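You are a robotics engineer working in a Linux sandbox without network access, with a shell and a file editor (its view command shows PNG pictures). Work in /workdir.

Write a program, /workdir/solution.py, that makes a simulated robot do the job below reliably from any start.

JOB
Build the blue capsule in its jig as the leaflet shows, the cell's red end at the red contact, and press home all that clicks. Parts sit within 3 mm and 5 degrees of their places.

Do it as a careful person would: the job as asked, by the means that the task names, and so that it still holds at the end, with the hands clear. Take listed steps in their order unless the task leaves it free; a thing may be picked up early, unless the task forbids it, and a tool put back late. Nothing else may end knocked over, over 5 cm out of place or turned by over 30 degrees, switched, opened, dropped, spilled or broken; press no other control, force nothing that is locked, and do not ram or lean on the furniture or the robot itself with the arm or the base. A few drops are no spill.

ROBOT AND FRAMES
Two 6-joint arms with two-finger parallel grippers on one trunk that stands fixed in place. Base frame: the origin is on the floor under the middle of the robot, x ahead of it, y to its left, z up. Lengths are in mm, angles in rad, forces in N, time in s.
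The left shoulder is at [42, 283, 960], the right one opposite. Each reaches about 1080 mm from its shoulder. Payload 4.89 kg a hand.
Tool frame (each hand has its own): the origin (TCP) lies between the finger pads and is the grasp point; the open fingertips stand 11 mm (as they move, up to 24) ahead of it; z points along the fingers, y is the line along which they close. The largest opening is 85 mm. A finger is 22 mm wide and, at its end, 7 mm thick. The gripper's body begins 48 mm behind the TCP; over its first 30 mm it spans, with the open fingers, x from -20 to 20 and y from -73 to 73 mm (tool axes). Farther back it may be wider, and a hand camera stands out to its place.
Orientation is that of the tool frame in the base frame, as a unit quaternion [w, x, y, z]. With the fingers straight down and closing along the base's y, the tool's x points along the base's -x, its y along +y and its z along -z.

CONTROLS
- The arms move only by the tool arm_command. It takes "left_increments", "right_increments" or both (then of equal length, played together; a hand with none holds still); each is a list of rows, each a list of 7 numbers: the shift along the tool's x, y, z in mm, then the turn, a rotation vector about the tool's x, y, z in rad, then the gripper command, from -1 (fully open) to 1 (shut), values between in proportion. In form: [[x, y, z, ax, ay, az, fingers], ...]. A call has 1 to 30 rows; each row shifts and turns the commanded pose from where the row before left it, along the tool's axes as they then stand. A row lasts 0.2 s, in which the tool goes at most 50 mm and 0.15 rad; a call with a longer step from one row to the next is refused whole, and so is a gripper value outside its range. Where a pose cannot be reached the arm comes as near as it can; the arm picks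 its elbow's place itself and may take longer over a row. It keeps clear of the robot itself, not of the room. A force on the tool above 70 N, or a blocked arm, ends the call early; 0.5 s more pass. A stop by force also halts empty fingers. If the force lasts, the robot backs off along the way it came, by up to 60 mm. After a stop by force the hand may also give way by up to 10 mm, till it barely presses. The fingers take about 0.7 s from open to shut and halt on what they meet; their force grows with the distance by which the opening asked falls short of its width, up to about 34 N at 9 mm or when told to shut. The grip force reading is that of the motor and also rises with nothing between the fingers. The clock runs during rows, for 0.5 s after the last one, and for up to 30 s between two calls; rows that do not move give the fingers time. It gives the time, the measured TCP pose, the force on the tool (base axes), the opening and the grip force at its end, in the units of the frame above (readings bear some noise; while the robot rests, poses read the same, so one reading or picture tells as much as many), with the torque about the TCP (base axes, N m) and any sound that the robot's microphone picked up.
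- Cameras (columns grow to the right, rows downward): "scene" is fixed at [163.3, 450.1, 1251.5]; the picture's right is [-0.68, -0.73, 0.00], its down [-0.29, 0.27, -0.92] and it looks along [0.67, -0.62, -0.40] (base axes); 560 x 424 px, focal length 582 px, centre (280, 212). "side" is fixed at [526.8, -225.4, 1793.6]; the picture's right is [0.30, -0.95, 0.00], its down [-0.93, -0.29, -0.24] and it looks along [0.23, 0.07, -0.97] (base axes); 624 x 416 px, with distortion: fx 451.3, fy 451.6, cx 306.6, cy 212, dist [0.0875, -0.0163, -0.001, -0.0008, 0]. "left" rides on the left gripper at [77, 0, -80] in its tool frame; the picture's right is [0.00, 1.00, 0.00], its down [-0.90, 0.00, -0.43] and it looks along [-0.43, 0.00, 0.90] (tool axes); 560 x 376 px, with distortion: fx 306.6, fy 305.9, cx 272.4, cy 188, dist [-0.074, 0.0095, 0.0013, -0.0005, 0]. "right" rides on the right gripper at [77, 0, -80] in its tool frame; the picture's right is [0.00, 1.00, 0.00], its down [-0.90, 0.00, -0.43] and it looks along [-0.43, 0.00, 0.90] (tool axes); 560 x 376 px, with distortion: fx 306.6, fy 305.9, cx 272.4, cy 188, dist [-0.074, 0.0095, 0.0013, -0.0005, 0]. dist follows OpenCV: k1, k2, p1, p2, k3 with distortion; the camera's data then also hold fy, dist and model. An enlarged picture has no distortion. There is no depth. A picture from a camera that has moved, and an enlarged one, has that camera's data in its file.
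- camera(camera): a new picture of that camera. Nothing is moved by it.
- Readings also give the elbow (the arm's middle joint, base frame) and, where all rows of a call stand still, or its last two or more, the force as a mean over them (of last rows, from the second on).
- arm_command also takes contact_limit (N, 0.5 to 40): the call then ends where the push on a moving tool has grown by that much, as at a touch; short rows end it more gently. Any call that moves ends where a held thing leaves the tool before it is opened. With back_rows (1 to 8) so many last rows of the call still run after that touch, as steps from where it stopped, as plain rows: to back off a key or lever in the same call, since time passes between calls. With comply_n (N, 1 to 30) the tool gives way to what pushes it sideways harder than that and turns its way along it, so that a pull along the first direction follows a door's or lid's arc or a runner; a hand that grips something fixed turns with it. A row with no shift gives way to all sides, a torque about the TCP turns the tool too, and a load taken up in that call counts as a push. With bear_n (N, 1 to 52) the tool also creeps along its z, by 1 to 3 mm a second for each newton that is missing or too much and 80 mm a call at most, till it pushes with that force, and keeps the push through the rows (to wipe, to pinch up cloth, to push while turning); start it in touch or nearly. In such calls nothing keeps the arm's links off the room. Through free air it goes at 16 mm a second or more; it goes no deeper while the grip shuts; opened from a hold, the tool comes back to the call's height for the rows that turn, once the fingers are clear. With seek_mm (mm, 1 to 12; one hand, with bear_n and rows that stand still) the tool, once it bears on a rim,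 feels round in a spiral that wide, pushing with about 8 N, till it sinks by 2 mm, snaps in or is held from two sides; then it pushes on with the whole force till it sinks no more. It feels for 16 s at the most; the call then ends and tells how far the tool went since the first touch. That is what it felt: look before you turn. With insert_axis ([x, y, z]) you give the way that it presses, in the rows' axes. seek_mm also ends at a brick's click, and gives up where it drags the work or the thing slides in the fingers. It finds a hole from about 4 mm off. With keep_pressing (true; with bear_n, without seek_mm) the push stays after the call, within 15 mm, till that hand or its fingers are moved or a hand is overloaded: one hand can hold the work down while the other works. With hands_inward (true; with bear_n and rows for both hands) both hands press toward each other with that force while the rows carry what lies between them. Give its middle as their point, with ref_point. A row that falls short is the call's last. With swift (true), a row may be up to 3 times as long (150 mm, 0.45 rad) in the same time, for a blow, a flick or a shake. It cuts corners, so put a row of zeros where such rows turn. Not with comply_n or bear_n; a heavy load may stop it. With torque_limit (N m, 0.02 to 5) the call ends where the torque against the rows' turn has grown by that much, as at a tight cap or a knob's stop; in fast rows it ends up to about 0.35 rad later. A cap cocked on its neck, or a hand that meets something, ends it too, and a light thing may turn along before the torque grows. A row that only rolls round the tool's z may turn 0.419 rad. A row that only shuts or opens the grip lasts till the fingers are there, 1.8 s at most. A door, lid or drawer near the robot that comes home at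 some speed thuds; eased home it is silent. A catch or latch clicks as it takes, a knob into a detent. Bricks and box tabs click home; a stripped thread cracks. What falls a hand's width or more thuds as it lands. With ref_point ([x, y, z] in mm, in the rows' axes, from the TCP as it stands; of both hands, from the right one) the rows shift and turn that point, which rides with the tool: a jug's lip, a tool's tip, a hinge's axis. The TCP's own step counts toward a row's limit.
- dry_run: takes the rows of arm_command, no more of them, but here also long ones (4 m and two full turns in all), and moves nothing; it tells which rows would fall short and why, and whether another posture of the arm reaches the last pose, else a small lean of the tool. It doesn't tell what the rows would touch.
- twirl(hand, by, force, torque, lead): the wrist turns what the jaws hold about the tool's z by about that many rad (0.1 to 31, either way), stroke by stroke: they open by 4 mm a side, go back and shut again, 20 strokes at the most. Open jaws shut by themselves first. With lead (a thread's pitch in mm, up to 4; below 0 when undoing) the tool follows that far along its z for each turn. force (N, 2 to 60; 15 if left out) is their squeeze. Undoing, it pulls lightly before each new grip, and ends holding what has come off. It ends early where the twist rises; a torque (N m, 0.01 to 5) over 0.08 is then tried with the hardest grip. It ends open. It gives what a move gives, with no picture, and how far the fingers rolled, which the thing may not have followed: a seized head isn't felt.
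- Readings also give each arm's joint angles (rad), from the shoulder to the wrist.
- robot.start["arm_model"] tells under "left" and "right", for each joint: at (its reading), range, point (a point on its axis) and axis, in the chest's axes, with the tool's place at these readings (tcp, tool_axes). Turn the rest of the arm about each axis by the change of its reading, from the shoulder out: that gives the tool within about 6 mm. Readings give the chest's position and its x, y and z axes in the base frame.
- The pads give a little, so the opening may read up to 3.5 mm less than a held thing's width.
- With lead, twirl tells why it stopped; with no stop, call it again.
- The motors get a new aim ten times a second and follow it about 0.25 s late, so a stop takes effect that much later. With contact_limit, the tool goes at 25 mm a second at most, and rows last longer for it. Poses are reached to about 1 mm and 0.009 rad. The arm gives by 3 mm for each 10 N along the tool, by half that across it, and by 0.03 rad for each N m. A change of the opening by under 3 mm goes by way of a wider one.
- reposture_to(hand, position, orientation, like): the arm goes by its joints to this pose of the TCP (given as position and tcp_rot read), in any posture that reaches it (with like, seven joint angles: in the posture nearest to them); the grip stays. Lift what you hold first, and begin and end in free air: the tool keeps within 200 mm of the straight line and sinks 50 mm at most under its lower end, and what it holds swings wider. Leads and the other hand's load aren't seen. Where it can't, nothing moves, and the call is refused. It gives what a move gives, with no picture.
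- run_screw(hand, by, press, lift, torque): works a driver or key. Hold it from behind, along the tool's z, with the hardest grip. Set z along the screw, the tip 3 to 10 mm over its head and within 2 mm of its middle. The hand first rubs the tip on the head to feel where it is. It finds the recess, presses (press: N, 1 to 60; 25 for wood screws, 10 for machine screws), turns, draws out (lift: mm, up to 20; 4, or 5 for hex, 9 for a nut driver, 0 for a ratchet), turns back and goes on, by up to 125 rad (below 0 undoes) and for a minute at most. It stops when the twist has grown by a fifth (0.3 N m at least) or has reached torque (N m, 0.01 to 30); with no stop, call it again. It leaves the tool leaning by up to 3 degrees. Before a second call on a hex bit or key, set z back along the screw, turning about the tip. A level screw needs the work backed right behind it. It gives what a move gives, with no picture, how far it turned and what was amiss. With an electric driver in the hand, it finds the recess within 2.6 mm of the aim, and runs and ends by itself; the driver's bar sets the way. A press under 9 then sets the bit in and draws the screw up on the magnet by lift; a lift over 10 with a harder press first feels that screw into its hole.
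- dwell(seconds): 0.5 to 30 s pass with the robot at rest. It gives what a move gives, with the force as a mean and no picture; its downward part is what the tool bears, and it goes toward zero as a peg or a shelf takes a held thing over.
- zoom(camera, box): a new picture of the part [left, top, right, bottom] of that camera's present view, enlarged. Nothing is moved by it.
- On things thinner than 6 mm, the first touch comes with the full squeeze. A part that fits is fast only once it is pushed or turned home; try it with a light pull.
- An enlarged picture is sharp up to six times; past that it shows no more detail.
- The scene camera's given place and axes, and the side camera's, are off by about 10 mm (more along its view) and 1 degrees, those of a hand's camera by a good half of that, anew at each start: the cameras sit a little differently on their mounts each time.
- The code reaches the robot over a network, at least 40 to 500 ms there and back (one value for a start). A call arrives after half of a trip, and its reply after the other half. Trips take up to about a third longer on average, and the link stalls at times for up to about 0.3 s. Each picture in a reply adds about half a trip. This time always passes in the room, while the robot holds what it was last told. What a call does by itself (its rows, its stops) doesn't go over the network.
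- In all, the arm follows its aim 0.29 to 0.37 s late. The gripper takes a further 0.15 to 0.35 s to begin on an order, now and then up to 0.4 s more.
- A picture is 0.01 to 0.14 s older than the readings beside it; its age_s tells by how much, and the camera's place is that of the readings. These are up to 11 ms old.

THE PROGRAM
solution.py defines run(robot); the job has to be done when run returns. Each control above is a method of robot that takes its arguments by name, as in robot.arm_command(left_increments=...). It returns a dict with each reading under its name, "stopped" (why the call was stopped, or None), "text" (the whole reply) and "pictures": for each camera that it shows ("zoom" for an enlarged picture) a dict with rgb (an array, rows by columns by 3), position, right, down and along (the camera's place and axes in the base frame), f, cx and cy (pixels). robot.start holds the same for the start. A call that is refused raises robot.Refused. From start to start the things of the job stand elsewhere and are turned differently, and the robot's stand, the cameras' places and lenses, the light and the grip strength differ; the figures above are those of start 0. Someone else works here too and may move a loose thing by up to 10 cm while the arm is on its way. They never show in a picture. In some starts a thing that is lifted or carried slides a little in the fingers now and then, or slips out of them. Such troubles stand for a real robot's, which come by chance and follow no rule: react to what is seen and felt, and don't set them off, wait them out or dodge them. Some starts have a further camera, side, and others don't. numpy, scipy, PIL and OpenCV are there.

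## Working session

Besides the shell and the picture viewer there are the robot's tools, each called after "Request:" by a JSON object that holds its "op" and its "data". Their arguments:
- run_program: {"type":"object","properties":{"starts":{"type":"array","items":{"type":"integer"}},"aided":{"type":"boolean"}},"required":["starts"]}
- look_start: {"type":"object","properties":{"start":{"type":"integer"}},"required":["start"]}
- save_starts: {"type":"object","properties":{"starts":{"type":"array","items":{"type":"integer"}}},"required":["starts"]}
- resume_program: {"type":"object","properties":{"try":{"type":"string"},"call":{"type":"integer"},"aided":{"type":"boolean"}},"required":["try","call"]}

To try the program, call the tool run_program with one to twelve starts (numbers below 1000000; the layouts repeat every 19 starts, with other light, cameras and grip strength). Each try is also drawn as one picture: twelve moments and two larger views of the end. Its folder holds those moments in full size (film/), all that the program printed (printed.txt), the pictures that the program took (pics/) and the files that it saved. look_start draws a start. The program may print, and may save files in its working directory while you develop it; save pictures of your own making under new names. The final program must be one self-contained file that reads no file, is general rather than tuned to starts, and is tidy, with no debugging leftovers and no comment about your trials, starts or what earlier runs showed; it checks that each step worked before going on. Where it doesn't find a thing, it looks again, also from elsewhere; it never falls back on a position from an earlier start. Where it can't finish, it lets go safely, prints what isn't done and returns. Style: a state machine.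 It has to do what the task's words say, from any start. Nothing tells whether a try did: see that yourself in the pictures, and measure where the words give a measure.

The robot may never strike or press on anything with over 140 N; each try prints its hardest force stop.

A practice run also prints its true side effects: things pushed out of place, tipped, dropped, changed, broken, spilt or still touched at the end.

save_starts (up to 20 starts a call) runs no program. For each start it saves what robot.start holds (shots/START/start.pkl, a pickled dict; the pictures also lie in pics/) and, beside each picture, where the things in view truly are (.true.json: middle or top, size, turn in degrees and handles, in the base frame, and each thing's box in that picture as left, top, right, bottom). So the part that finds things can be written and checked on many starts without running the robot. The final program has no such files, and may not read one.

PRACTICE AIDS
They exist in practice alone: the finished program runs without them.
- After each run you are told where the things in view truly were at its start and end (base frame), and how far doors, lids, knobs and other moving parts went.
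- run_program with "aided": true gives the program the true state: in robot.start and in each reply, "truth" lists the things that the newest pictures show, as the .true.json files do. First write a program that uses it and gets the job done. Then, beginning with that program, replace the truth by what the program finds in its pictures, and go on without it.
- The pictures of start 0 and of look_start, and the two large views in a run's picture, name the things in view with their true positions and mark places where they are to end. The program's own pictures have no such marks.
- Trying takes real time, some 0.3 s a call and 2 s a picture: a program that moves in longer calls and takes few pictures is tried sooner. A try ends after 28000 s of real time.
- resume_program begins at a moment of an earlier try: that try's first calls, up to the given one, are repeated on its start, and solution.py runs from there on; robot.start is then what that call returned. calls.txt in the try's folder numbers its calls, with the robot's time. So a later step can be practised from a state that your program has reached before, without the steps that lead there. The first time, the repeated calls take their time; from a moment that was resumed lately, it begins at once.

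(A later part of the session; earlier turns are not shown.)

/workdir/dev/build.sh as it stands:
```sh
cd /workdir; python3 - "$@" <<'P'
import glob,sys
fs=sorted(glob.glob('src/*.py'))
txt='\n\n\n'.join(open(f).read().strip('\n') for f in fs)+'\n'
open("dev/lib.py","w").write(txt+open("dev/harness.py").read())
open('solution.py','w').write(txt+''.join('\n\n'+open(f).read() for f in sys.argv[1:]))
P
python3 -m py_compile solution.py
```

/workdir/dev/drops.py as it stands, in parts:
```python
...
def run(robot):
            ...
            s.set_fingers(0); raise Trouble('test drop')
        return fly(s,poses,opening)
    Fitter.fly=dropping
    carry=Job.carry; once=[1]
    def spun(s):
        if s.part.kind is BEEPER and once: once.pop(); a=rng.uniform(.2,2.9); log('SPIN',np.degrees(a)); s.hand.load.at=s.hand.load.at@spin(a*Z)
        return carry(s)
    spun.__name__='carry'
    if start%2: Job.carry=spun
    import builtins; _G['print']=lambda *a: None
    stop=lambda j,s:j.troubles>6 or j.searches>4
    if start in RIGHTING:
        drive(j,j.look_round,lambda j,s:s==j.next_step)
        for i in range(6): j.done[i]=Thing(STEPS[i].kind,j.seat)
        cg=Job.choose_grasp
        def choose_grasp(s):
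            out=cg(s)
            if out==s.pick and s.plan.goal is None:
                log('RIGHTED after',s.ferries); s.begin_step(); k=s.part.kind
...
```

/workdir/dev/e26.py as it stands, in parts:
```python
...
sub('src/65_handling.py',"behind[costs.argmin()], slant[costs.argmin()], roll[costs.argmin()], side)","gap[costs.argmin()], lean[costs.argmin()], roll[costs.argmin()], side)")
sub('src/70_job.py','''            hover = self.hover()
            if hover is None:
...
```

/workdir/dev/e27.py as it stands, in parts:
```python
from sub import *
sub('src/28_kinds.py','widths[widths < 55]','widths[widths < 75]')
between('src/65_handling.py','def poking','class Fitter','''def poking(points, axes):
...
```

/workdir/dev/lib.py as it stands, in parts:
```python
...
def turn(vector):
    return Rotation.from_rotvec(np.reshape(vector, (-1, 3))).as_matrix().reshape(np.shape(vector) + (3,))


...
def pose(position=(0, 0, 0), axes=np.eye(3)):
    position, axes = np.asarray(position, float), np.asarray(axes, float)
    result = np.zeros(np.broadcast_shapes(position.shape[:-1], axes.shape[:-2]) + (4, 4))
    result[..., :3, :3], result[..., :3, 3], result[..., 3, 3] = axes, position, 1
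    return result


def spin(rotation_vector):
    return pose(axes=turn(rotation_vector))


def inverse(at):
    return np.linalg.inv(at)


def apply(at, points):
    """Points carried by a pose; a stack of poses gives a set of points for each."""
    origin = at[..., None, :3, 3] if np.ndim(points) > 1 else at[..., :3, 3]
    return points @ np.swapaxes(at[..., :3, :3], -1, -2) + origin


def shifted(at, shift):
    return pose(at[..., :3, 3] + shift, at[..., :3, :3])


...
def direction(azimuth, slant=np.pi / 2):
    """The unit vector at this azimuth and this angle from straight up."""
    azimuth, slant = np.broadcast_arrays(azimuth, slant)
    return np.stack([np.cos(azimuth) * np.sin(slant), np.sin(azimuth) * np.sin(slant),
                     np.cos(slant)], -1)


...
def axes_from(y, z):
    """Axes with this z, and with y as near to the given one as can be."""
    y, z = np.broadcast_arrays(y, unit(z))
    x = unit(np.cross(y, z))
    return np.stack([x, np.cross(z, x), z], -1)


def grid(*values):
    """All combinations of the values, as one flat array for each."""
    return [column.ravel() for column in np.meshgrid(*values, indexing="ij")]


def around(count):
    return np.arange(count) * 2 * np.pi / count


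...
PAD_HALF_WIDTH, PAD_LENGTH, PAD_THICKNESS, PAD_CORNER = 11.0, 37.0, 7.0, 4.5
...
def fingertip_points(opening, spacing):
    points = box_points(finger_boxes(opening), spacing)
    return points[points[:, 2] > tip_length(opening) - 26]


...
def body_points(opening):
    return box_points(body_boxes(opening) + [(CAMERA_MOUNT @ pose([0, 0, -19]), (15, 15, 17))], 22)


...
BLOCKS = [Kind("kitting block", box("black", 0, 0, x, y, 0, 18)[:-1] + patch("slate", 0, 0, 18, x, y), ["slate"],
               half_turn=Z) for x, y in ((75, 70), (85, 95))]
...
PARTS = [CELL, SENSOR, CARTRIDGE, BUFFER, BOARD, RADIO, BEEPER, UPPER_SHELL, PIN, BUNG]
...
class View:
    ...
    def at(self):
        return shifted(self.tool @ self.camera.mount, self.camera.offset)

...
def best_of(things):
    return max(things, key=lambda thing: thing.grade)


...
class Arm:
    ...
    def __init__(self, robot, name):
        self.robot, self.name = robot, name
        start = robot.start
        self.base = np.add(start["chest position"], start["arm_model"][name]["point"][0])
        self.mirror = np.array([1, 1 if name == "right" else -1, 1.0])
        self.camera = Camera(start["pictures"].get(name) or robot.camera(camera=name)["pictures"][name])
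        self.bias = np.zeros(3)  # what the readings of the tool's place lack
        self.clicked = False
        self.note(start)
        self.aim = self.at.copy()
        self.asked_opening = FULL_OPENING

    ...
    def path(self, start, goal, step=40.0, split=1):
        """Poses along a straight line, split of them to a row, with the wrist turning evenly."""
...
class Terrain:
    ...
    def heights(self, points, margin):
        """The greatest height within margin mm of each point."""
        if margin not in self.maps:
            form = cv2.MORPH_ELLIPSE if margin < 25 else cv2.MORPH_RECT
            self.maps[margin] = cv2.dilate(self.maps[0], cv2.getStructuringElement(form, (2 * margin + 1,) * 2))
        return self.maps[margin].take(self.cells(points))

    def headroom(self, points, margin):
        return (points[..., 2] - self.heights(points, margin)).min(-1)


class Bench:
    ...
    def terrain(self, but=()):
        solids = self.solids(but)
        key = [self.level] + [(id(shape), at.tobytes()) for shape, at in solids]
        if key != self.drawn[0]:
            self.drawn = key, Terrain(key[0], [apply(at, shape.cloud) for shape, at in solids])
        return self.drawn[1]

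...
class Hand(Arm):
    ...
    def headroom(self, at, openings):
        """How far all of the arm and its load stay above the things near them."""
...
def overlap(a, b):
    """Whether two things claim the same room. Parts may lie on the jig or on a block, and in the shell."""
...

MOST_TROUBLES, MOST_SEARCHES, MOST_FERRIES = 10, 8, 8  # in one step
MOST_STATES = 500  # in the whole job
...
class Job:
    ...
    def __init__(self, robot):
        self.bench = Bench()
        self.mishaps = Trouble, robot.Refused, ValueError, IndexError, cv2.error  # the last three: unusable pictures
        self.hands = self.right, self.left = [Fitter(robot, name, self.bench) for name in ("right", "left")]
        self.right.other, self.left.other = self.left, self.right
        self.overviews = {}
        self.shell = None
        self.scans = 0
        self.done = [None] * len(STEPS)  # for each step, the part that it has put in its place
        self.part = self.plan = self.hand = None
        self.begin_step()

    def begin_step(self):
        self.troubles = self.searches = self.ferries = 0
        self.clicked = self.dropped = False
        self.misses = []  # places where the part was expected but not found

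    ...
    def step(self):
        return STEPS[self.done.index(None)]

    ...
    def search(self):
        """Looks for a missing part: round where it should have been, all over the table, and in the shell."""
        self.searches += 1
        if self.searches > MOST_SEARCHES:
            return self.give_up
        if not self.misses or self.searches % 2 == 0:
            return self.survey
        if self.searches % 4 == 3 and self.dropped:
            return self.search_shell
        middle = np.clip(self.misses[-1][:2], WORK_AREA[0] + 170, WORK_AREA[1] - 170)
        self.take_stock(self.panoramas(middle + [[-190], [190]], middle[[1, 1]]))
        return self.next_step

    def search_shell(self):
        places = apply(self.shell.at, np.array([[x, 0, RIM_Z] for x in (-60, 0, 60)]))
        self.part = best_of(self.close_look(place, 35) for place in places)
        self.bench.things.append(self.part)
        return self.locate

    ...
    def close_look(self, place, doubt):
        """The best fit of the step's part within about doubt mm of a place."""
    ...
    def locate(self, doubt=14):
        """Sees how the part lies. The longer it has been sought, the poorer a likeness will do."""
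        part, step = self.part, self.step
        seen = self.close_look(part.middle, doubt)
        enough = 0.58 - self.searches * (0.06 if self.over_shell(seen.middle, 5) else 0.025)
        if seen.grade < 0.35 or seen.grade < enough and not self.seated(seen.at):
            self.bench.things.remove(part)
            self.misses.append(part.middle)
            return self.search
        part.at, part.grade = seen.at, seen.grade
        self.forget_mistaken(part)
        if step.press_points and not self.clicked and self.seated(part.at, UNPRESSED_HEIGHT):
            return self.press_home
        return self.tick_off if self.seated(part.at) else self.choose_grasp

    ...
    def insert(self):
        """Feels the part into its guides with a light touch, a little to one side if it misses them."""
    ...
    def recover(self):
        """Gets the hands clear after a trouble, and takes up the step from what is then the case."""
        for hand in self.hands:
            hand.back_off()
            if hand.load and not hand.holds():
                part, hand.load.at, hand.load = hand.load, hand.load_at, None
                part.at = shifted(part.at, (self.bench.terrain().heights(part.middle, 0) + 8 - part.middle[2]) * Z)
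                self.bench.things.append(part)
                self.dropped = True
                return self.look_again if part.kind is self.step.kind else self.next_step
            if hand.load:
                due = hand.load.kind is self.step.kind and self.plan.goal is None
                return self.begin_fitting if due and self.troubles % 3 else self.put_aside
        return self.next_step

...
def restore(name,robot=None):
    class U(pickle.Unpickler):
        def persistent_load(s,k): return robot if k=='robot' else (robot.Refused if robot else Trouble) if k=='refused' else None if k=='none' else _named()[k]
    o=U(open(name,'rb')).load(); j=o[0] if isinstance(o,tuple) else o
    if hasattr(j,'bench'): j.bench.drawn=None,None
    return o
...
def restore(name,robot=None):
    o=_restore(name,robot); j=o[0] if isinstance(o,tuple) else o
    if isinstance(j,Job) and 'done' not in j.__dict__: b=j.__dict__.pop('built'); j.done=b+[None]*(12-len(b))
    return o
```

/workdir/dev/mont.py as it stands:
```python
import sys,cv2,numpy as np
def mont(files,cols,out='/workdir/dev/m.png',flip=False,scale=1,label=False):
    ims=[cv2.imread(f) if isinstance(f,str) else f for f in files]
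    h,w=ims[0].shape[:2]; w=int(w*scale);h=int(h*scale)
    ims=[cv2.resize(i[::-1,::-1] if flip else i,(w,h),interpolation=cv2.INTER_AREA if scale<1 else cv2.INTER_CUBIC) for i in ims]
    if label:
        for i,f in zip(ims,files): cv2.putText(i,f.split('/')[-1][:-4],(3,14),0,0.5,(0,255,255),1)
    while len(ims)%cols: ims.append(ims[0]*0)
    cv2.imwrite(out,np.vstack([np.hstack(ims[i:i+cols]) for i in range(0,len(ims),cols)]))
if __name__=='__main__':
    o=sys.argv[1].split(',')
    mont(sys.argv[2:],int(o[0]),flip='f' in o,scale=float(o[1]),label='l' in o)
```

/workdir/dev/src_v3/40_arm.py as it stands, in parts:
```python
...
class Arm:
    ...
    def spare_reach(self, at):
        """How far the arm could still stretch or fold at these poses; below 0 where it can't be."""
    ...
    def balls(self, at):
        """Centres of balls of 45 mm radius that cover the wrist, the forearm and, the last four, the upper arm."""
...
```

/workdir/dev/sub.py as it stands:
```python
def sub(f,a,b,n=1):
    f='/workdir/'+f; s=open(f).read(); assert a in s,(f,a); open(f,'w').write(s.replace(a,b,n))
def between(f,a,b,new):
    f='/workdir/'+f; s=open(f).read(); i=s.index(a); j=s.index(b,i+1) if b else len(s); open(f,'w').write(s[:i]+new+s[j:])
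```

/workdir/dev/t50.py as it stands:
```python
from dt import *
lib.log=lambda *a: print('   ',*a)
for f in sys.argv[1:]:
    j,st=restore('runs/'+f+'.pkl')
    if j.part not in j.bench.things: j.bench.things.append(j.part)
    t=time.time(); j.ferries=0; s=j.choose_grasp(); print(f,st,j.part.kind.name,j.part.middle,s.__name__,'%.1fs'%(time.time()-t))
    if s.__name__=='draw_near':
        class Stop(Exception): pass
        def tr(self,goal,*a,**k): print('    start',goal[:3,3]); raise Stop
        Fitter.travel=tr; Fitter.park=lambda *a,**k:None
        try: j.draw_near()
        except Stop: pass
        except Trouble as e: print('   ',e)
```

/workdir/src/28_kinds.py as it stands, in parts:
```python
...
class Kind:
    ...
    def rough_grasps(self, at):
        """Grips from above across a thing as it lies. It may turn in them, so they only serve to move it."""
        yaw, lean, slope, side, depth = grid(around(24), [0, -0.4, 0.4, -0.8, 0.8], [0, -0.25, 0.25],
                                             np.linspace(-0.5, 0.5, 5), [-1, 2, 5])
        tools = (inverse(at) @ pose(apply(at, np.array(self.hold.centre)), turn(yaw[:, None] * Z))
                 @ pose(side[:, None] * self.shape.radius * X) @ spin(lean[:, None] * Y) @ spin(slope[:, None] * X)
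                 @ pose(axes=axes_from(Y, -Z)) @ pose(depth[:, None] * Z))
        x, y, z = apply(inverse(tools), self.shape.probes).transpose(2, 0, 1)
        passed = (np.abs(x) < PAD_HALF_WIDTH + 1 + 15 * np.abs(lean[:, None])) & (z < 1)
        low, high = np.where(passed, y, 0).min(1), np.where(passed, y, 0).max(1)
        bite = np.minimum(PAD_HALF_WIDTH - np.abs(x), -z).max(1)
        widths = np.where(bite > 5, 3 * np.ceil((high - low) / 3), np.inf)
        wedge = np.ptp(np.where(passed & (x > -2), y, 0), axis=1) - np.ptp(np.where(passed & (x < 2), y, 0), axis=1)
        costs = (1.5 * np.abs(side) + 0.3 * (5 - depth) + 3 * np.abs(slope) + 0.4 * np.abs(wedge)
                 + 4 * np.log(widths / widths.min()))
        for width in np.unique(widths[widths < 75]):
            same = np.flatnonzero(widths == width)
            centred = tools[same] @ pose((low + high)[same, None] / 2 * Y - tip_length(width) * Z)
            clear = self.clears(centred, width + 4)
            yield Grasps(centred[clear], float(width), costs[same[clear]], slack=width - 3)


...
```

```bash
cd /workdir; export OMP_NUM_THREADS=1; cat > dev/t51.py <<'E'
from dt import *
for f in sys.argv[1:]:
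    j,st=restore('runs/'+f+'.pkl'); print(f,j.part.middle); print(j.bench.leaflet.corners.round())
    T=j.bench.terrain(but=[j.part]); m=j.part.middle
    for dx in range(40,-41,-10): print(dx,(T.heights(m+np.array([[dx,dy,0] for dy in range(60,-61,-10)]),0)-j.bench.level).round().astype(int))
E
python dev/t51.py 037_start221/s0467 037_start222/s0262; python dev/mont.py 1,0.75 runs/037_start221/v0467_loc.jpg runs/037_start222/v0262_loc.jpg
```

```text
037_start221/s0467 [1016.075  -50.145  746.485]
[[ 991.  125.  740.]
 [1077. -343.  740.]
 [1150.  154. 1023.]
 [1235. -315. 1023.]]
40 [76 73 70 67 63 60 57 54 51 48 45 41 38]
30 [58 56 52 50 46 43 40 36 34 31 28 24 21]
20 [42 39 35 31 28 26 22 20 17 13 10  7  4]
10 [24 21 18 15 11  0  6  2  0  0  0  0  0]
0 [7 4 1 0 0 0 0 0 0 0 0 0 0]
-10 [0 0 0 0 0 0 0 0 0 0 0 0 0]
-20 [0 0 0 0 0 0 0 0 0 0 0 0 0]
-30 [0 0 0 0 0 0 0 0 0 0 0 0 0]
-40 [0 0 0 0 0 0 0 0 0 0 0 0 0]
037_start222/s0262 [1059.251  -35.256  748.673]
[[1038. -414.  740.]
 [1077.   89.  740.]
 [1202. -427. 1025.]
 [1242.   76. 1025.]]
40 [46 48 49 49 52 53 55 55 57  0 59 62 63]
30 [ 0 31 32 33 35 36 38 39 40 42 43 44 46]
20 [12 13 15 16 18 18 20 21 23 24 26 26 28]
10 [ 0  0  0  0  0  1  3  4  6  7  9 10 11]
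0 [0 0 0 0 0 0 0 0 0 0 0 0 0]
-10 [0 0 0 0 0 0 0 0 0 0 0 0 0]
-20 [0 0 0 0 0 0 0 0 0 0 0 0 0]
-30 [0 0 0 0 0 0 0 0 0 0 0 0 0]
-40 [0 0 0 0 0 0 0 0 0 0 0 0 0]
```

View /workdir/dev/m.png

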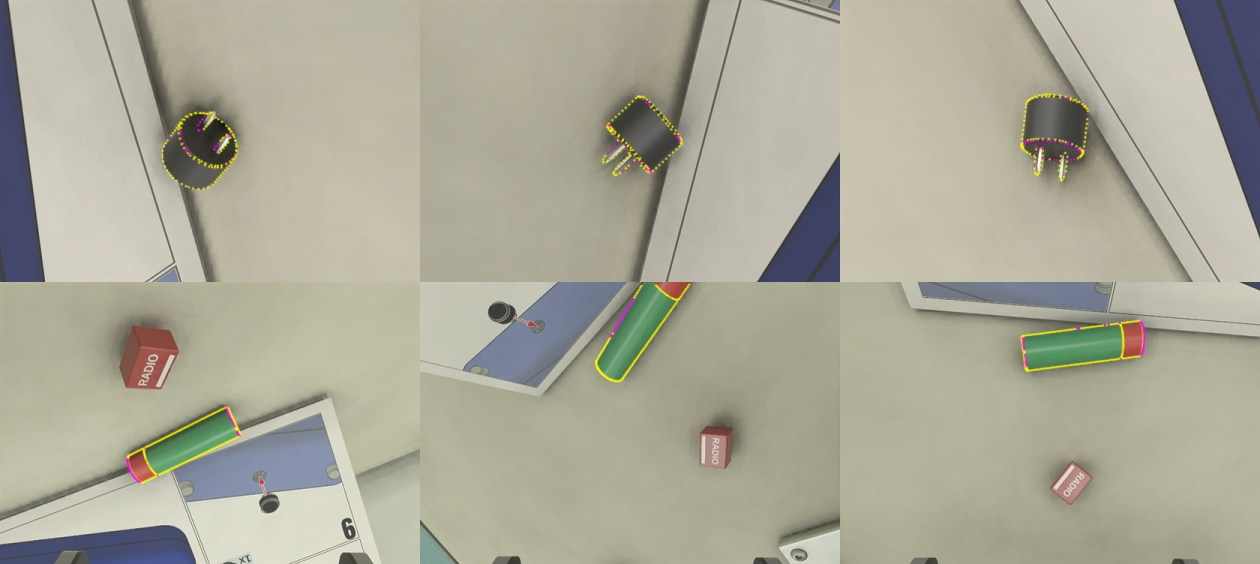

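```bash
cd /workdir; export OMP_NUM_THREADS=1; cat > dev/t52.py <<'E'
from dt import *
for f in sys.argv[1:]:
    j,st=restore('runs/'+f+'.pkl'); p=j.part; T=j.bench.terrain(but=[p]); print(f)
    for h in j.hands:
        print(h.name,'reach by tilt',[ (t,round(float(h.spare_reach(pose(p.middle+30*Z-20*direction(0,np.pi-t),axes_from(Y,direction(0,np.pi-t))))))) for t in (0,.2,.4,.6,.8,1.)])
    for g in p.kind.rough_grasps(p.at):
        if not len(g.tools): continue
        tools=p.at@g.tools; w=g.width
        for h in j.hands:
            reach=h.spare_reach(shifted(tools,30*Z))>8
            tips=np.concatenate([fingertip_points(o,3.3) for o in (w,w+8)])
            tp=T.headroom(apply(tools,tips),1)>=1.2; body=T.headroom(apply(tools,body_points(w+8)),12)>=4; balls=T.headroom(h.balls(tools),45)>=45
            print(' ',w,h.name,len(tools),'reach',reach.sum(),'tips',tp.sum(),'body',body.sum(),'balls',balls.sum(),'r&t',(reach&tp).sum(),'r&t&b',(reach&tp&body).sum(),'all',(reach&tp&body&balls).sum())
E
python dev/t52.py 037_start221/s0467 037_start222/s0262; sed -n 1,178p src/40_arm.py | grep -n "def spare_reach" -A22
```

```text
037_start221/s0467
right reach by tilt [(0, -107), (0.2, -58), (0.4, -16), (0.6, 17), (0.8, 39), (1.0, 46)]
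left reach by tilt [(0, -147), (0.2, -101), (0.4, -60), (0.6, -28), (0.8, -8), (1.0, -2)]
  12.0 right 12 reach 0 tips 0 body 0 balls 0 r&t 0 r&t&b 0 all 0
  12.0 left 12 reach 0 tips 0 body 0 balls 0 r&t 0 r&t&b 0 all 0
  15.0 right 690 reach 101 tips 0 body 60 balls 320 r&t 0 r&t&b 0 all 0
  15.0 left 690 reach 0 tips 0 body 60 balls 320 r&t 0 r&t&b 0 all 0
  18.0 right 3926 reach 274 tips 6 body 478 balls 2196 r&t 0 r&t&b 0 all 0
  18.0 left 3926 reach 143 tips 6 body 478 balls 2196 r&t 0 r&t&b 0 all 0
  21.0 right 524 reach 71 tips 2 body 126 balls 298 r&t 0 r&t&b 0 all 0
  21.0 left 524 reach 0 tips 2 body 126 balls 298 r&t 0 r&t&b 0 all 0
037_start222/s0262
right reach by tilt [(0, -153), (0.2, -104), (0.4, -62), (0.6, -28), (0.8, -7), (1.0, 1)]
left reach by tilt [(0, -180), (0.2, -133), (0.4, -91), (0.6, -59), (0.8, -38), (1.0, -31)]
  21.0 right 494 reach 0 tips 0 body 0 balls 274 r&t 0 r&t&b 0 all 0
  21.0 left 494 reach 0 tips 0 body 0 balls 274 r&t 0 r&t&b 0 all 0
  24.0 right 314 reach 0 tips 0 body 8 balls 186 r&t 0 r&t&b 0 all 0
  24.0 left 314 reach 0 tips 0 body 8 balls 186 r&t 0 r&t&b 0 all 0
  27.0 right 354 reach 2 tips 0 body 10 balls 204 r&t 0 r&t&b 0 all 0
  27.0 left 354 reach 0 tips 0 body 10 balls 202 r&t 0 r&t&b 0 all 0
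  30.0 right 326 reach 0 tips 2 body 6 balls 212 r&t 0 r&t&b 0 all 0
  30.0 left 326 reach 0 tips 2 body 6 balls 212 r&t 0 r&t&b 0 all 0
  33.0 right 312 reach 6 tips 0 body 24 balls 184 r&t 0 r&t&b 0 all 0
  33.0 left 312 reach 0 tips 0 body 24 balls 180 r&t 0 r&t&b 0 all 0
  36.0 right 292 reach 3 tips 2 body 17 balls 180 r&t 0 r&t&b 0 all 0
  36.0 left 292 reach 0 tips 2 body 17 balls 172 r&t 0 r&t&b 0 all 0
  39.0 right 356 reach 2 tips 8 body 26 balls 218 r&t 0 r&t&b 0 all 0
  39.0 left 356 reach 0 tips 8 body 26 balls 210 r&t 0 r&t&b 0 all 0
  42.0 right 236 reach 0 tips 0 body 11 balls 134 r&t 0 r&t&b 0 all 0
  42.0 left 236 reach 0 tips 0 body 11 balls 130 r&t 0 r&t&b 0 all 0
  45.0 right 230 reach 8 tips 12 body 31 balls 146 r&t 0 r&t&b 0 all 0
  45.0 left 230 reach 0 tips 12 body 31 balls 138 r&t 0 r&t&b 0 all 0
  48.0 right 202 reach 0 tips 0 body 19 balls 108 r&t 0 r&t&b 0 all 0
  48.0 left 202 reach 0 tips 0 body 19 balls 102 r&t 0 r&t&b 0 all 0
  51.0 right 234 reach 1 tips 0 body 31 balls 138 r&t 0 r&t&b 0 all 0
  51.0 left 234 reach 0 tips 0 body 31 balls 130 r&t 0 r&t&b 0 all 0
  54.0 right 110 reach 5 tips 2 body 8 balls 58 r&t 0 r&t&b 0 all 0
  54.0 left 110 reach 0 tips 2 body 8 balls 54 r&t 0 r&t&b 0 all 0
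  57.0 right 106 reach 0 tips 0 body 16 balls 52 r&t 0 r&t&b 0 all 0
  57.0 left 106 reach 0 tips 0 body 16 balls 54 r&t 0 r&t&b 0 all 0
  60.0 right 230 reach 2 tips 6 body 35 balls 132 r&t 1 r&t&b 0 all 0
  60.0 left 230 reach 0 tips 6 body 35 balls 114 r&t 0 r&t&b 0 all 0
  63.0 right 252 reach 6 tips 2 body 38 balls 146 r&t 0 r&t&b 0 all 0
  63.0 left 252 reach 0 tips 2 body 38 balls 138 r&t 0 r&t&b 0 all 0
  66.0 right 384 reach 5 tips 26 body 76 balls 230 r&t 0 r&t&b 0 all 0
  66.0 left 384 reach 0 tips 26 body 76 balls 222 r&t 0 r&t&b 0 all 0
  69.0 right 740 reach 1 tips 16 body 199 balls 384 r&t 0 r&t&b 0 all 0
  69.0 left 740 reach 0 tips 16 body 199 balls 408 r&t 0 r&t&b 0 all 0
80:    def spare_reach(self, at):
81-        """How far the arm could still stretch or fold at these poses; below 0 where it can't be."""
82-        swivel, pitch, bend, roll = self.angles(at)
83-        stretch = length(self.wrist_joints(at)[0][0] - self.base)
84-        easy = ((swivel < 1) & (pitch > -1.7) & (pitch < 1.2) & (bend > -0.9) & (bend < 1.15)
85-                & (np.abs(roll) < ROLL_LIMIT))
86-        folded = np.interp(stretch, [200, 300, 390, 430], [-100, 0, 8, 400])
87-        return np.where(easy, np.minimum(UPPER_ARM + FOREARM - 4 - stretch, folded), -1000)
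88-
89-    def balls(self, at):
90-        """Centres of balls of 45 mm radius that cover the wrist, the forearm and, the last four, the upper arm."""
91-        joints = self.wrist_joints(at)
92-        centres = [centre + step * axis for centre, axis in joints for step in (-25, 15, 55)]
93-        wrist, across = joints[0]
94-        span = wrist - self.base
95-        stretch = length(span)[..., None]
96-        part = (UPPER_ARM ** 2 - FOREARM ** 2 + stretch ** 2) / (2 * stretch)
97-        rise = np.sqrt(np.maximum(UPPER_ARM ** 2 - part ** 2, 0)) * self.mirror[1]
98-        elbow = self.base + unit(span) * part + unit(np.cross(span, across)) * rise
99-        centres += [wrist + (elbow - wrist) * share for share in np.linspace(0.15, 1, 6)]
100-        centres += [at[..., :3, 3] - back * at[..., :3, 2] for back in (150, 125)]
101-        centres += [elbow + (self.base - elbow) * share + 150 * across for share in (0, 0.2, 0.4, 0.6)]
102-        return np.stack(centres, -2)
```

```bash
cd /workdir/dev; export OMP_NUM_THREADS=1; cat > e28.py <<'E'
from sub import *
between('src/28_kinds.py','        yaw, lean, slope, side, depth = grid(','        x, y, z = apply(inverse(tools)','''        yaw, lean, slope, side, depth = grid(around(24), np.linspace(-0.9, 0.9, 7), [0, -0.25, 0.25],
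                                             np.linspace(-0.5, 0.5, 5), [-1, 2, 5])
        tools = (pose(apply(at, np.array(self.hold.centre)), turn(yaw[:, None] * Z))
                 @ pose(side[:, None] * self.shape.radius * X) @ spin(lean[:, None] * Y) @ spin(slope[:, None] * X)
                 @ pose(axes=axes_from(Y, -Z)) @ pose(depth[:, None] * Z))
        floor = apply(at, self.shape.corners)[:, 2].min() + 2.5 + PAD_HALF_WIDTH * np.abs(np.sin(lean))
        lift = np.maximum(floor - tools[:, 2, 3], 0)
        tools = inverse(at) @ shifted(tools, lift[:, None] * Z)
''')
sub('src/28_kinds.py','0.3 * (5 - depth) +','0.3 * (5 - depth + lift) +')
E
python e28.py; cd ..; bash dev/build.sh dev/harness.py dev/drops.py; python dev/t52.py 037_start221/s0467; python dev/t50.py 037_start221/s0467 037_start222/s0262 037_start216/s0206 037_start223/s0654 037_start214/s0125; grep -h "located" runs/037_start222/log.txt | head -8; cat dev/t42.py
```

```text
037_start221/s0467
right reach by tilt [(0, -107), (0.2, -58), (0.4, -16), (0.6, 17), (0.8, 39), (1.0, 46)]
left reach by tilt [(0, -147), (0.2, -101), (0.4, -60), (0.6, -28), (0.8, -8), (1.0, -2)]
  12.0 right 22 reach 0 tips 0 body 0 balls 4 r&t 0 r&t&b 0 all 0
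  12.0 left 22 reach 0 tips 0 body 0 balls 4 r&t 0 r&t&b 0 all 0
  15.0 right 998 reach 123 tips 0 body 97 balls 484 r&t 0 r&t&b 0 all 0
  15.0 left 998 reach 0 tips 0 body 97 balls 496 r&t 0 r&t&b 0 all 0
  18.0 right 4810 reach 401 tips 44 body 670 balls 2698 r&t 22 r&t&b 5 all 5
  18.0 left 4810 reach 123 tips 44 body 670 balls 2718 r&t 0 r&t&b 0 all 0
  21.0 right 534 reach 111 tips 14 body 111 balls 318 r&t 12 r&t&b 6 all 6
  21.0 left 534 reach 0 tips 14 body 111 balls 318 r&t 0 r&t&b 0 all 0
      plan 7.92543712433971 best 3.840352956165858 right w 18.0 tilt 34.3774677078494 tip [-2.275 -0.934  9.317] FERRY [747.8 -90.9 746.7] yaw 83.5 tilt 89.9
037_start221/s0467 draw_near beeper module [1016.075  -50.145  746.485] pick 5.5s
037_start222/s0262 draw_near cell [1059.251  -35.256  748.673] draw_near 2.3s
    there is no way to take the cell
037_start216/s0206 recover drying cartridge [823.849 -71.578 759.678] draw_near 2.6s
    there is no way to take the drying cartridge
037_start223/s0654 recover beeper module [ 825.024 -172.518  760.98 ] draw_near 2.9s
    there is no way to take the beeper module
      plan 4.667749229703372 best 5.261833952975156 right w 39.0 tilt 0.0 tip [ 5.567 -6.614 25.048] FERRY [785.2 -55.8 773.7] yaw 166.6 tilt 113.4
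037_start214/s0125 pick cell [ 899.707 -169.302  771.58 ] pick 1.8s
[105]   located cell [907.7 -75.7 757.2] yaw -142.2 tilt 97.8 0.80 moved [ 0.19 -0.26 -1.11]
[121]   located cell [ 822.6 -189.9  757.7] yaw 1.2 tilt 72.1 0.00 moved [-45.38 -42.11   8.88]
[188]   located cell [1054.9  -29.9  748.6] yaw 3.8 tilt 90.2 0.77 moved [ 0.51 -0.34 -0.8 ]
[206]   located cell [1057.   -16.3  748.8] yaw 3.2 tilt 90.0 0.78 moved [ 1.68 13.53  0.38]
[223]   located cell [1055.3   -3.   748.6] yaw 6.5 tilt 90.1 0.73 moved [ 0.17 13.46 -0.32]
[236]   located cell [1055.6   -3.   748.5] yaw 6.4 tilt 90.1 0.79 moved [  9.   -18.51  -0.04]
[249]   located cell [1055.5   -3.   748.6] yaw 6.4 tilt 90.1 0.82 moved [  8.37 -18.14   0.05]
[262]   located cell [1055.5   -3.1  748.8] yaw 6.7 tilt 90.2 0.82 moved [  8.51 -17.84   0.11]
# map of what is planned for a part lying anywhere: S seat, F ferry, R rake, X nothing
from dt import *
lib.log=lambda *a: None
run,name,tilt=sys.argv[1],sys.argv[2],float(sys.argv[3])
for f in sorted(glob.glob(f'runs/{run}/s*.pkl')):
    j,st=restore(f)
    if st=='pick' and name in j.part.kind.name: break
class Go(Exception): pass
def stop(*a,**k): raise Go
Fitter.travel=stop; kind=j.part.kind; rng=np.random.default_rng(1); sx,sy=j.shell.at[:2,3]; T=j.bench.terrain(but=[j.part]); t0=time.time()
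xs,ys=eval(sys.argv[4]),eval(sys.argv[5]); print(kind.name,tilt,'shell',sx,sy,'y from',ys[0],'to',ys[-1])
for x in xs:
    row=''
    for y in ys:
        at=spin(rng.uniform(0,6.3)*Z)@spin(np.radians(tilt)*Y); at=shifted(at,np.r_[[x,y]-apply(at,kind.shape.middle)[:2],0])
        P=apply(at,kind.shape.probes); h=T.heights(P,1); at=shifted(at,(h.max()-P[:,2].min())*Z)
        if np.ptp(h)>1 or h.max()>770: row+='.'; continue
        j.part.at=at; j.ferries=0
        if j.part not in j.bench.things: j.bench.things.append(j.part)
        s=j.choose_grasp()
        if s==j.pick: row+='S' if j.plan.goal is None else 'F'; continue
        try: j.nearest_hand(j.part.middle).rake(j.part)
        except Go: row+='r'
        except Trouble: row+='X'
    print('%5d'%x,row,flush=True)
print('%.0f s'%(time.time()-t0))
```

```bash
cd /workdir/dev; export OMP_NUM_THREADS=1; cat > e29.py <<'E'
from sub import *
f='src/70_job.py'
sub(f,'= 10, 8, 8  #','= 10, 11, 8  #')
sub(f,'''        self.part = self.plan = self.hand = None
''','''        self.dropped = set()  # the kinds of part that have slipped out of the fingers
        self.part = self.plan = self.hand = None
''')
sub(f,'self.clicked = self.dropped = False','self.clicked = False')
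sub(f,'''        if not self.misses or self.searches % 2 == 0:
            return self.survey
        if self.searches % 4 == 3 and self.dropped:
            return self.search_shell
''','''        if self.searches % 4 == 3 and self.step.kind in self.dropped:
            return self.search_shell
        if not self.misses or self.searches % 2 == 0:
            return self.survey
''')
sub(f,'''        self.part = best_of(self.close_look(place, 35)''','''        places[:, 2] = np.maximum(places[:, 2], self.bench.terrain().heights(places, 8))
        self.part = best_of(self.close_look(place, 35)''')
sub(f,'self.dropped = True','self.dropped.add(part.kind)')
sub(f,'''        if seen.grade < 0.35 or seen.grade < enough and''','''        mere_hole = any(overlap(seen, thing) for thing in self.bench.things if thing.kind in BLOCKS)
        if seen.grade < 0.35 or mere_hole or seen.grade < enough and''')
E
python e29.py; cd ..; bash dev/build.sh dev/harness.py dev/drops.py; grep -n "radius" src/20_shapes.py | head -3; python - <<'E'
import sys; sys.path.insert(0,'/workdir/dev')
from lib import *
print([(k.name,round(k.shape.radius)) for k in PARTS+BLOCKS])
E
(timeout 500 python dev/t42.py 037_start217 pin 180 "range(1060,900,-20)" "range(-400,201,100)" > /tmp/a.txt &  timeout 500 python dev/t42.py 037_start217 sensor 90 "range(1060,900,-20)" "range(-400,201,60)" > /tmp/b.txt; wait); cat /tmp/a.txt /tmp/b.txt
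```

```text
26:def outline(half_x, half_y, radius):
28:    if half_x == half_y == radius:
29:        return direction(around(32))[:, :2] * radius * 1.003
[('cell', 33), ('sensor', 20), ('drying cartridge', 19), ('rubber buffer', 21), ('logger board', 43), ('radio module', 15), ('beeper module', 10), ('upper shell', 101), ('push pin', 13), ('rubber bung', 11), ('kitting block', 103), ('kitting block', 128)]
push pin 180.0 shell 857.4367056470178 -94.95236307369134 y from -400 to 200
 1060 F.....F
 1040 FFFFFFF
 1020 FFFFFFF
 1000 FFFFFFF
  980 FFFFFXF
  960 FFFFFF.
  940 FFFFFFF
  920 FF.XrFF
55 s
sensor 90.0 shell 857.4367056470178 -94.95236307369134 y from -400 to 200
 1060 F........XF
 1040 F......FFFF
 1020 FFFFFFFFFFF
 1000 F.F.FFFFFFF
  980 ....FFFF...
  960 ...FFFFF...
  940 F..FFFFF.FF
  920 ..F.......F
59 s
```

```bash
cd /workdir; sed -i 's/j.troubles>6 or j.searches>4/j.troubles>7 or j.searches>6/' dev/drops.py; sed -i 's/if start%2: Job.carry=spun/if start%4==1: Job.carry=spun/' dev/drops.py; rm -f runs/035_start*/k*.pkl; bash dev/build.sh dev/harness.py dev/drops.py; export OMP_NUM_THREADS=1; timeout 550 python dev/t30.py beeper pin bung radio board 2>&1 | cut -c1-170
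```

```text
logger b t0 -(3.2,w17,l11)-> SEAT 2s
logger b t173 -(7.0,w42,l17)-> t173 -(7.4,w45,l17)-> t173 -(7.3,w45,l17)-> t173 draw_near 10s
logger b t173 -(6.1,w45,l17)-> t173 -(7.0,w42,l17)-> t173 -(6.9,w45,l17)-> t173 draw_near 6s
logger b t173 -(9.2,w42,l14)-> t173 -(6.3,w42,l17)-> t173 -(8.2,w48,l17)-> t173 draw_near 5s
beeper m t0 -(3.8,w14,l0)-> SEAT 3s
beeper m t42 -(5.4,w14,l42)-> SEAT 1s
beeper m t42 -(3.4,w14,l20)-> t0 -(3.9,w14,l0)-> SEAT 1s
beeper m t42 -(5.4,w14,l42)-> SEAT 1s
beeper m t47 -(5.6,w14,l47)-> SEAT 1s
beeper m t47 -(3.5,w14,l13)-> t0 -(3.9,w14,l0)-> SEAT 2s
beeper m t47 -(5.6,w14,l47)-> SEAT 1s
beeper m t49 -(5.8,w14,l49)-> SEAT 1s
beeper m t49 -(4.0,w14,l16)-> t0 -(3.9,w14,l0)-> SEAT 1s
beeper m t49 -(5.7,w14,l49)-> SEAT 1s
beeper m t55 -(4.4,w14,l32)-> t0 -(3.9,w14,l0)-> SEAT 1s
beeper m t55 -(4.5,w14,l32)-> t0 -(3.9,w14,l0)-> SEAT 1s
beeper m t55 -(4.4,w14,l32)-> t0 -(3.9,w14,l0)-> SEAT 2s
beeper m t90 -(7.7,w14,l45)-> t0+4 -(3.9,w14,l0)-> SEAT 2s
beeper m t90 -(1.1,w15,l0)-> t90 -(7.8,w14,l45)-> t0+4 -(3.9,w14,l0)-> SEAT 5s
beeper m t90 -(7.7,w14,l45)-> t0+4 -(3.9,w14,l0)-> SEAT 2s
beeper m t90 -(7.7,w14,l45)-> t0+4 -(3.9,w14,l0)-> SEAT 2s
beeper m t90 -(1.1,w15,l0)-> t90 -(7.7,w14,l45)-> t0+4 -(3.9,w14,l0)-> SEAT 4s
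beeper m t90 -(7.7,w14,l45)-> t0+4 -(3.9,w14,l0)-> SEAT 2s
beeper m t90 -(7.8,w14,l45)-> t0+4 -(3.9,w14,l0)-> SEAT 2s
beeper m t90 -(1.1,w15,l0)-> t90 -(1.2,w15,l0)-> t90 -(7.8,w14,l45)-> t0+4 -(3.9,w14,l0)-> SEAT 8s
beeper m t90 -(7.7,w14,l45)-> t0+4 -(3.9,w14,l0)-> SEAT 2s
beeper m t180 -(6.4,w14,l56)-> t90+10 -(7.5,w14,l34)-> t0+6 -(3.8,w14,l0)-> SEAT 9s
beeper m t180 -(6.8,w14,l56)-> t90+10 -(1.1,w15,l0)-> t90 -(6.6,w14,l45)-> t0+4 -(3.9,w14,l0)-> SEAT 7s
beeper m t180 -(6.7,w14,l56)-> t90+10 -(7.5,w14,l34)-> t0+6 -(3.9,w14,l0)-> SEAT 4s
radio mo t0 -(3.0,w15,l0)-> SEAT 2s
radio mo t42 -(2.4,w20,l19)-> t0 -(3.0,w15,l0)-> SEAT 1s
radio mo t42 -(2.4,w20,l19)-> t0 -(3.0,w15,l0)-> SEAT 1s
radio mo t42 -(2.4,w20,l19)-> t0 -(3.0,w15,l0)-> SEAT 1s
radio mo t52 -(3.6,w15,l30)-> SEAT 1s
radio mo t52 -(3.6,w15,l30)-> SEAT 1s
radio mo t52 -(4.1,w15,l30)-> SEAT 1s
radio mo t90 -(4.8,w20,l45)-> t0 -(3.0,w15,l0)-> SEAT 1s
radio mo t90 -(5.0,w20,l45)-> t0 -(3.0,w15,l0)-> SEAT 1s
radio mo t90 -(4.8,w20,l45)-> t0 -(3.1,w15,l0)-> SEAT 1s
radio mo t90 -(4.1,w15,l56)-> t0 -(3.0,w15,l0)-> SEAT 1s
radio mo t90 -(1.7,w18,l0)-> t90 -(5.5,w15,l34)-> t0 -(3.1,w15,l0)-> SEAT 4s
radio mo t90 -(4.3,w15,l45)-> t0 -(3.0,w15,l0)-> SEAT 1s
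radio mo t180 -(5.0,w15,l56)-> t90 -(1.7,w18,l0)-> t90 -(4.3,w15,l45)-> t0 -(3.0,w15,l0)-> SEAT 9s
radio mo t180 -(4.9,w15,l45)-> t90+5 -(5.0,w15,l34)-> t0 -(3.1,w15,l0)-> SEAT 2s
radio mo t180 -(5.2,w15,l56)-> t90 -(5.0,w15,l34)-> t0 -(3.1,w15,l0)-> SEAT 2s
push pin t0 -(4.3,w14,l0)-> SEAT 1s
push pin t71 -(5.8,w14,l26)-> t0 -(4.3,w14,l0)-> SEAT 0s
push pin t71 -(5.8,w14,l26)-> t0 -(4.3,w14,l0)-> SEAT 0s
push pin t71 -(5.8,w14,l26)-> t0 -(4.3,w14,l0)-> SEAT 0s
push pin t90 -(8.0,w14,l34)-> t0 -(4.3,w14,l0)-> SEAT 0s
push pin t90 -(3.9,w15,l0)-> t90 -(8.5,w14,l34)-> t0 -(4.3,w14,l0)-> SEAT 3s
push pin t90 -(8.1,w14,l34)-> t0 -(4.3,w14,l0)-> SEAT 0s
push pin t134 -(4.9,w14,l44)-> t90 -(6.3,w14,l56)-> t0 -(4.3,w14,l0)-> SEAT 2s
push pin t134 -(5.4,w14,l4)-> t90 -(2.2,w15,l0)-> t90 -(6.4,w14,l45)-> t0 -(4.3,w14,l0)-> SEAT 3s
push pin t134 -(5.4,w14,l4)-> t90 -(7.2,w14,l34)-> t0 -(4.3,w14,l0)-> SEAT 1s
push pin t180 -(7.0,w14,l56)-> t90+10 -(7.2,w14,l34)-> t0 -(4.3,w14,l0)-> SEAT 1s
push pin t180 -(7.0,w14,l56)-> t90+10 -(2.3,w15,l0)-> t90 -(6.4,w14,l45)-> t0 -(4.3,w14,l0)-> SEAT 3s
push pin t180 -(7.1,w14,l56)-> t90+10 -(2.2,w15,l0)-> t90 -(6.4,w14,l45)-> t0 -(4.3,w14,l0)-> SEAT 4s
rubber b t0 -(4.3,w19,l0)-> SEAT 0s
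rubber b t56 -(4.2,w19,l45)-> t0 -(4.3,w19,l0)-> SEAT 0s
rubber b t56 -(4.6,w19,l23)-> t0 -(4.3,w19,l0)-> SEAT 0s
rubber b t56 -(4.3,w19,l45)-> t0 -(4.3,w19,l0)-> SEAT 0s
rubber b t90 -(5.8,w19,l56)-> t0+4 -(4.3,w19,l0)-> SEAT 0s
rubber b t90 -(1.7,w18,l0)-> t90 -(7.3,w19,l57)-> t0+2 -(4.3,w19,l0)-> SEAT 3s
rubber b t90 -(7.3,w19,l57)-> t0+2 -(4.3,w19,l0)-> SEAT 0s
rubber b t180 -(7.1,w19,l56)-> t90+10 -(7.8,w19,l34)-> t0+2 -(4.3,w19,l0)-> SEAT 1s
rubber b t180 -(7.1,w19,l56)-> t90+10 -(1.9,w18,l0)-> t90 -(6.1,w19,l45)-> t0+4 -(4.3,w19,l0)-> SEAT 3s
rubber b t180 -(7.1,w19,l56)-> t90+10 -(1.0,w18,l0)-> t90 -(6.1,w19,l45)-> t0+4 -(4.3,w19,l0)-> SEAT 3s
```

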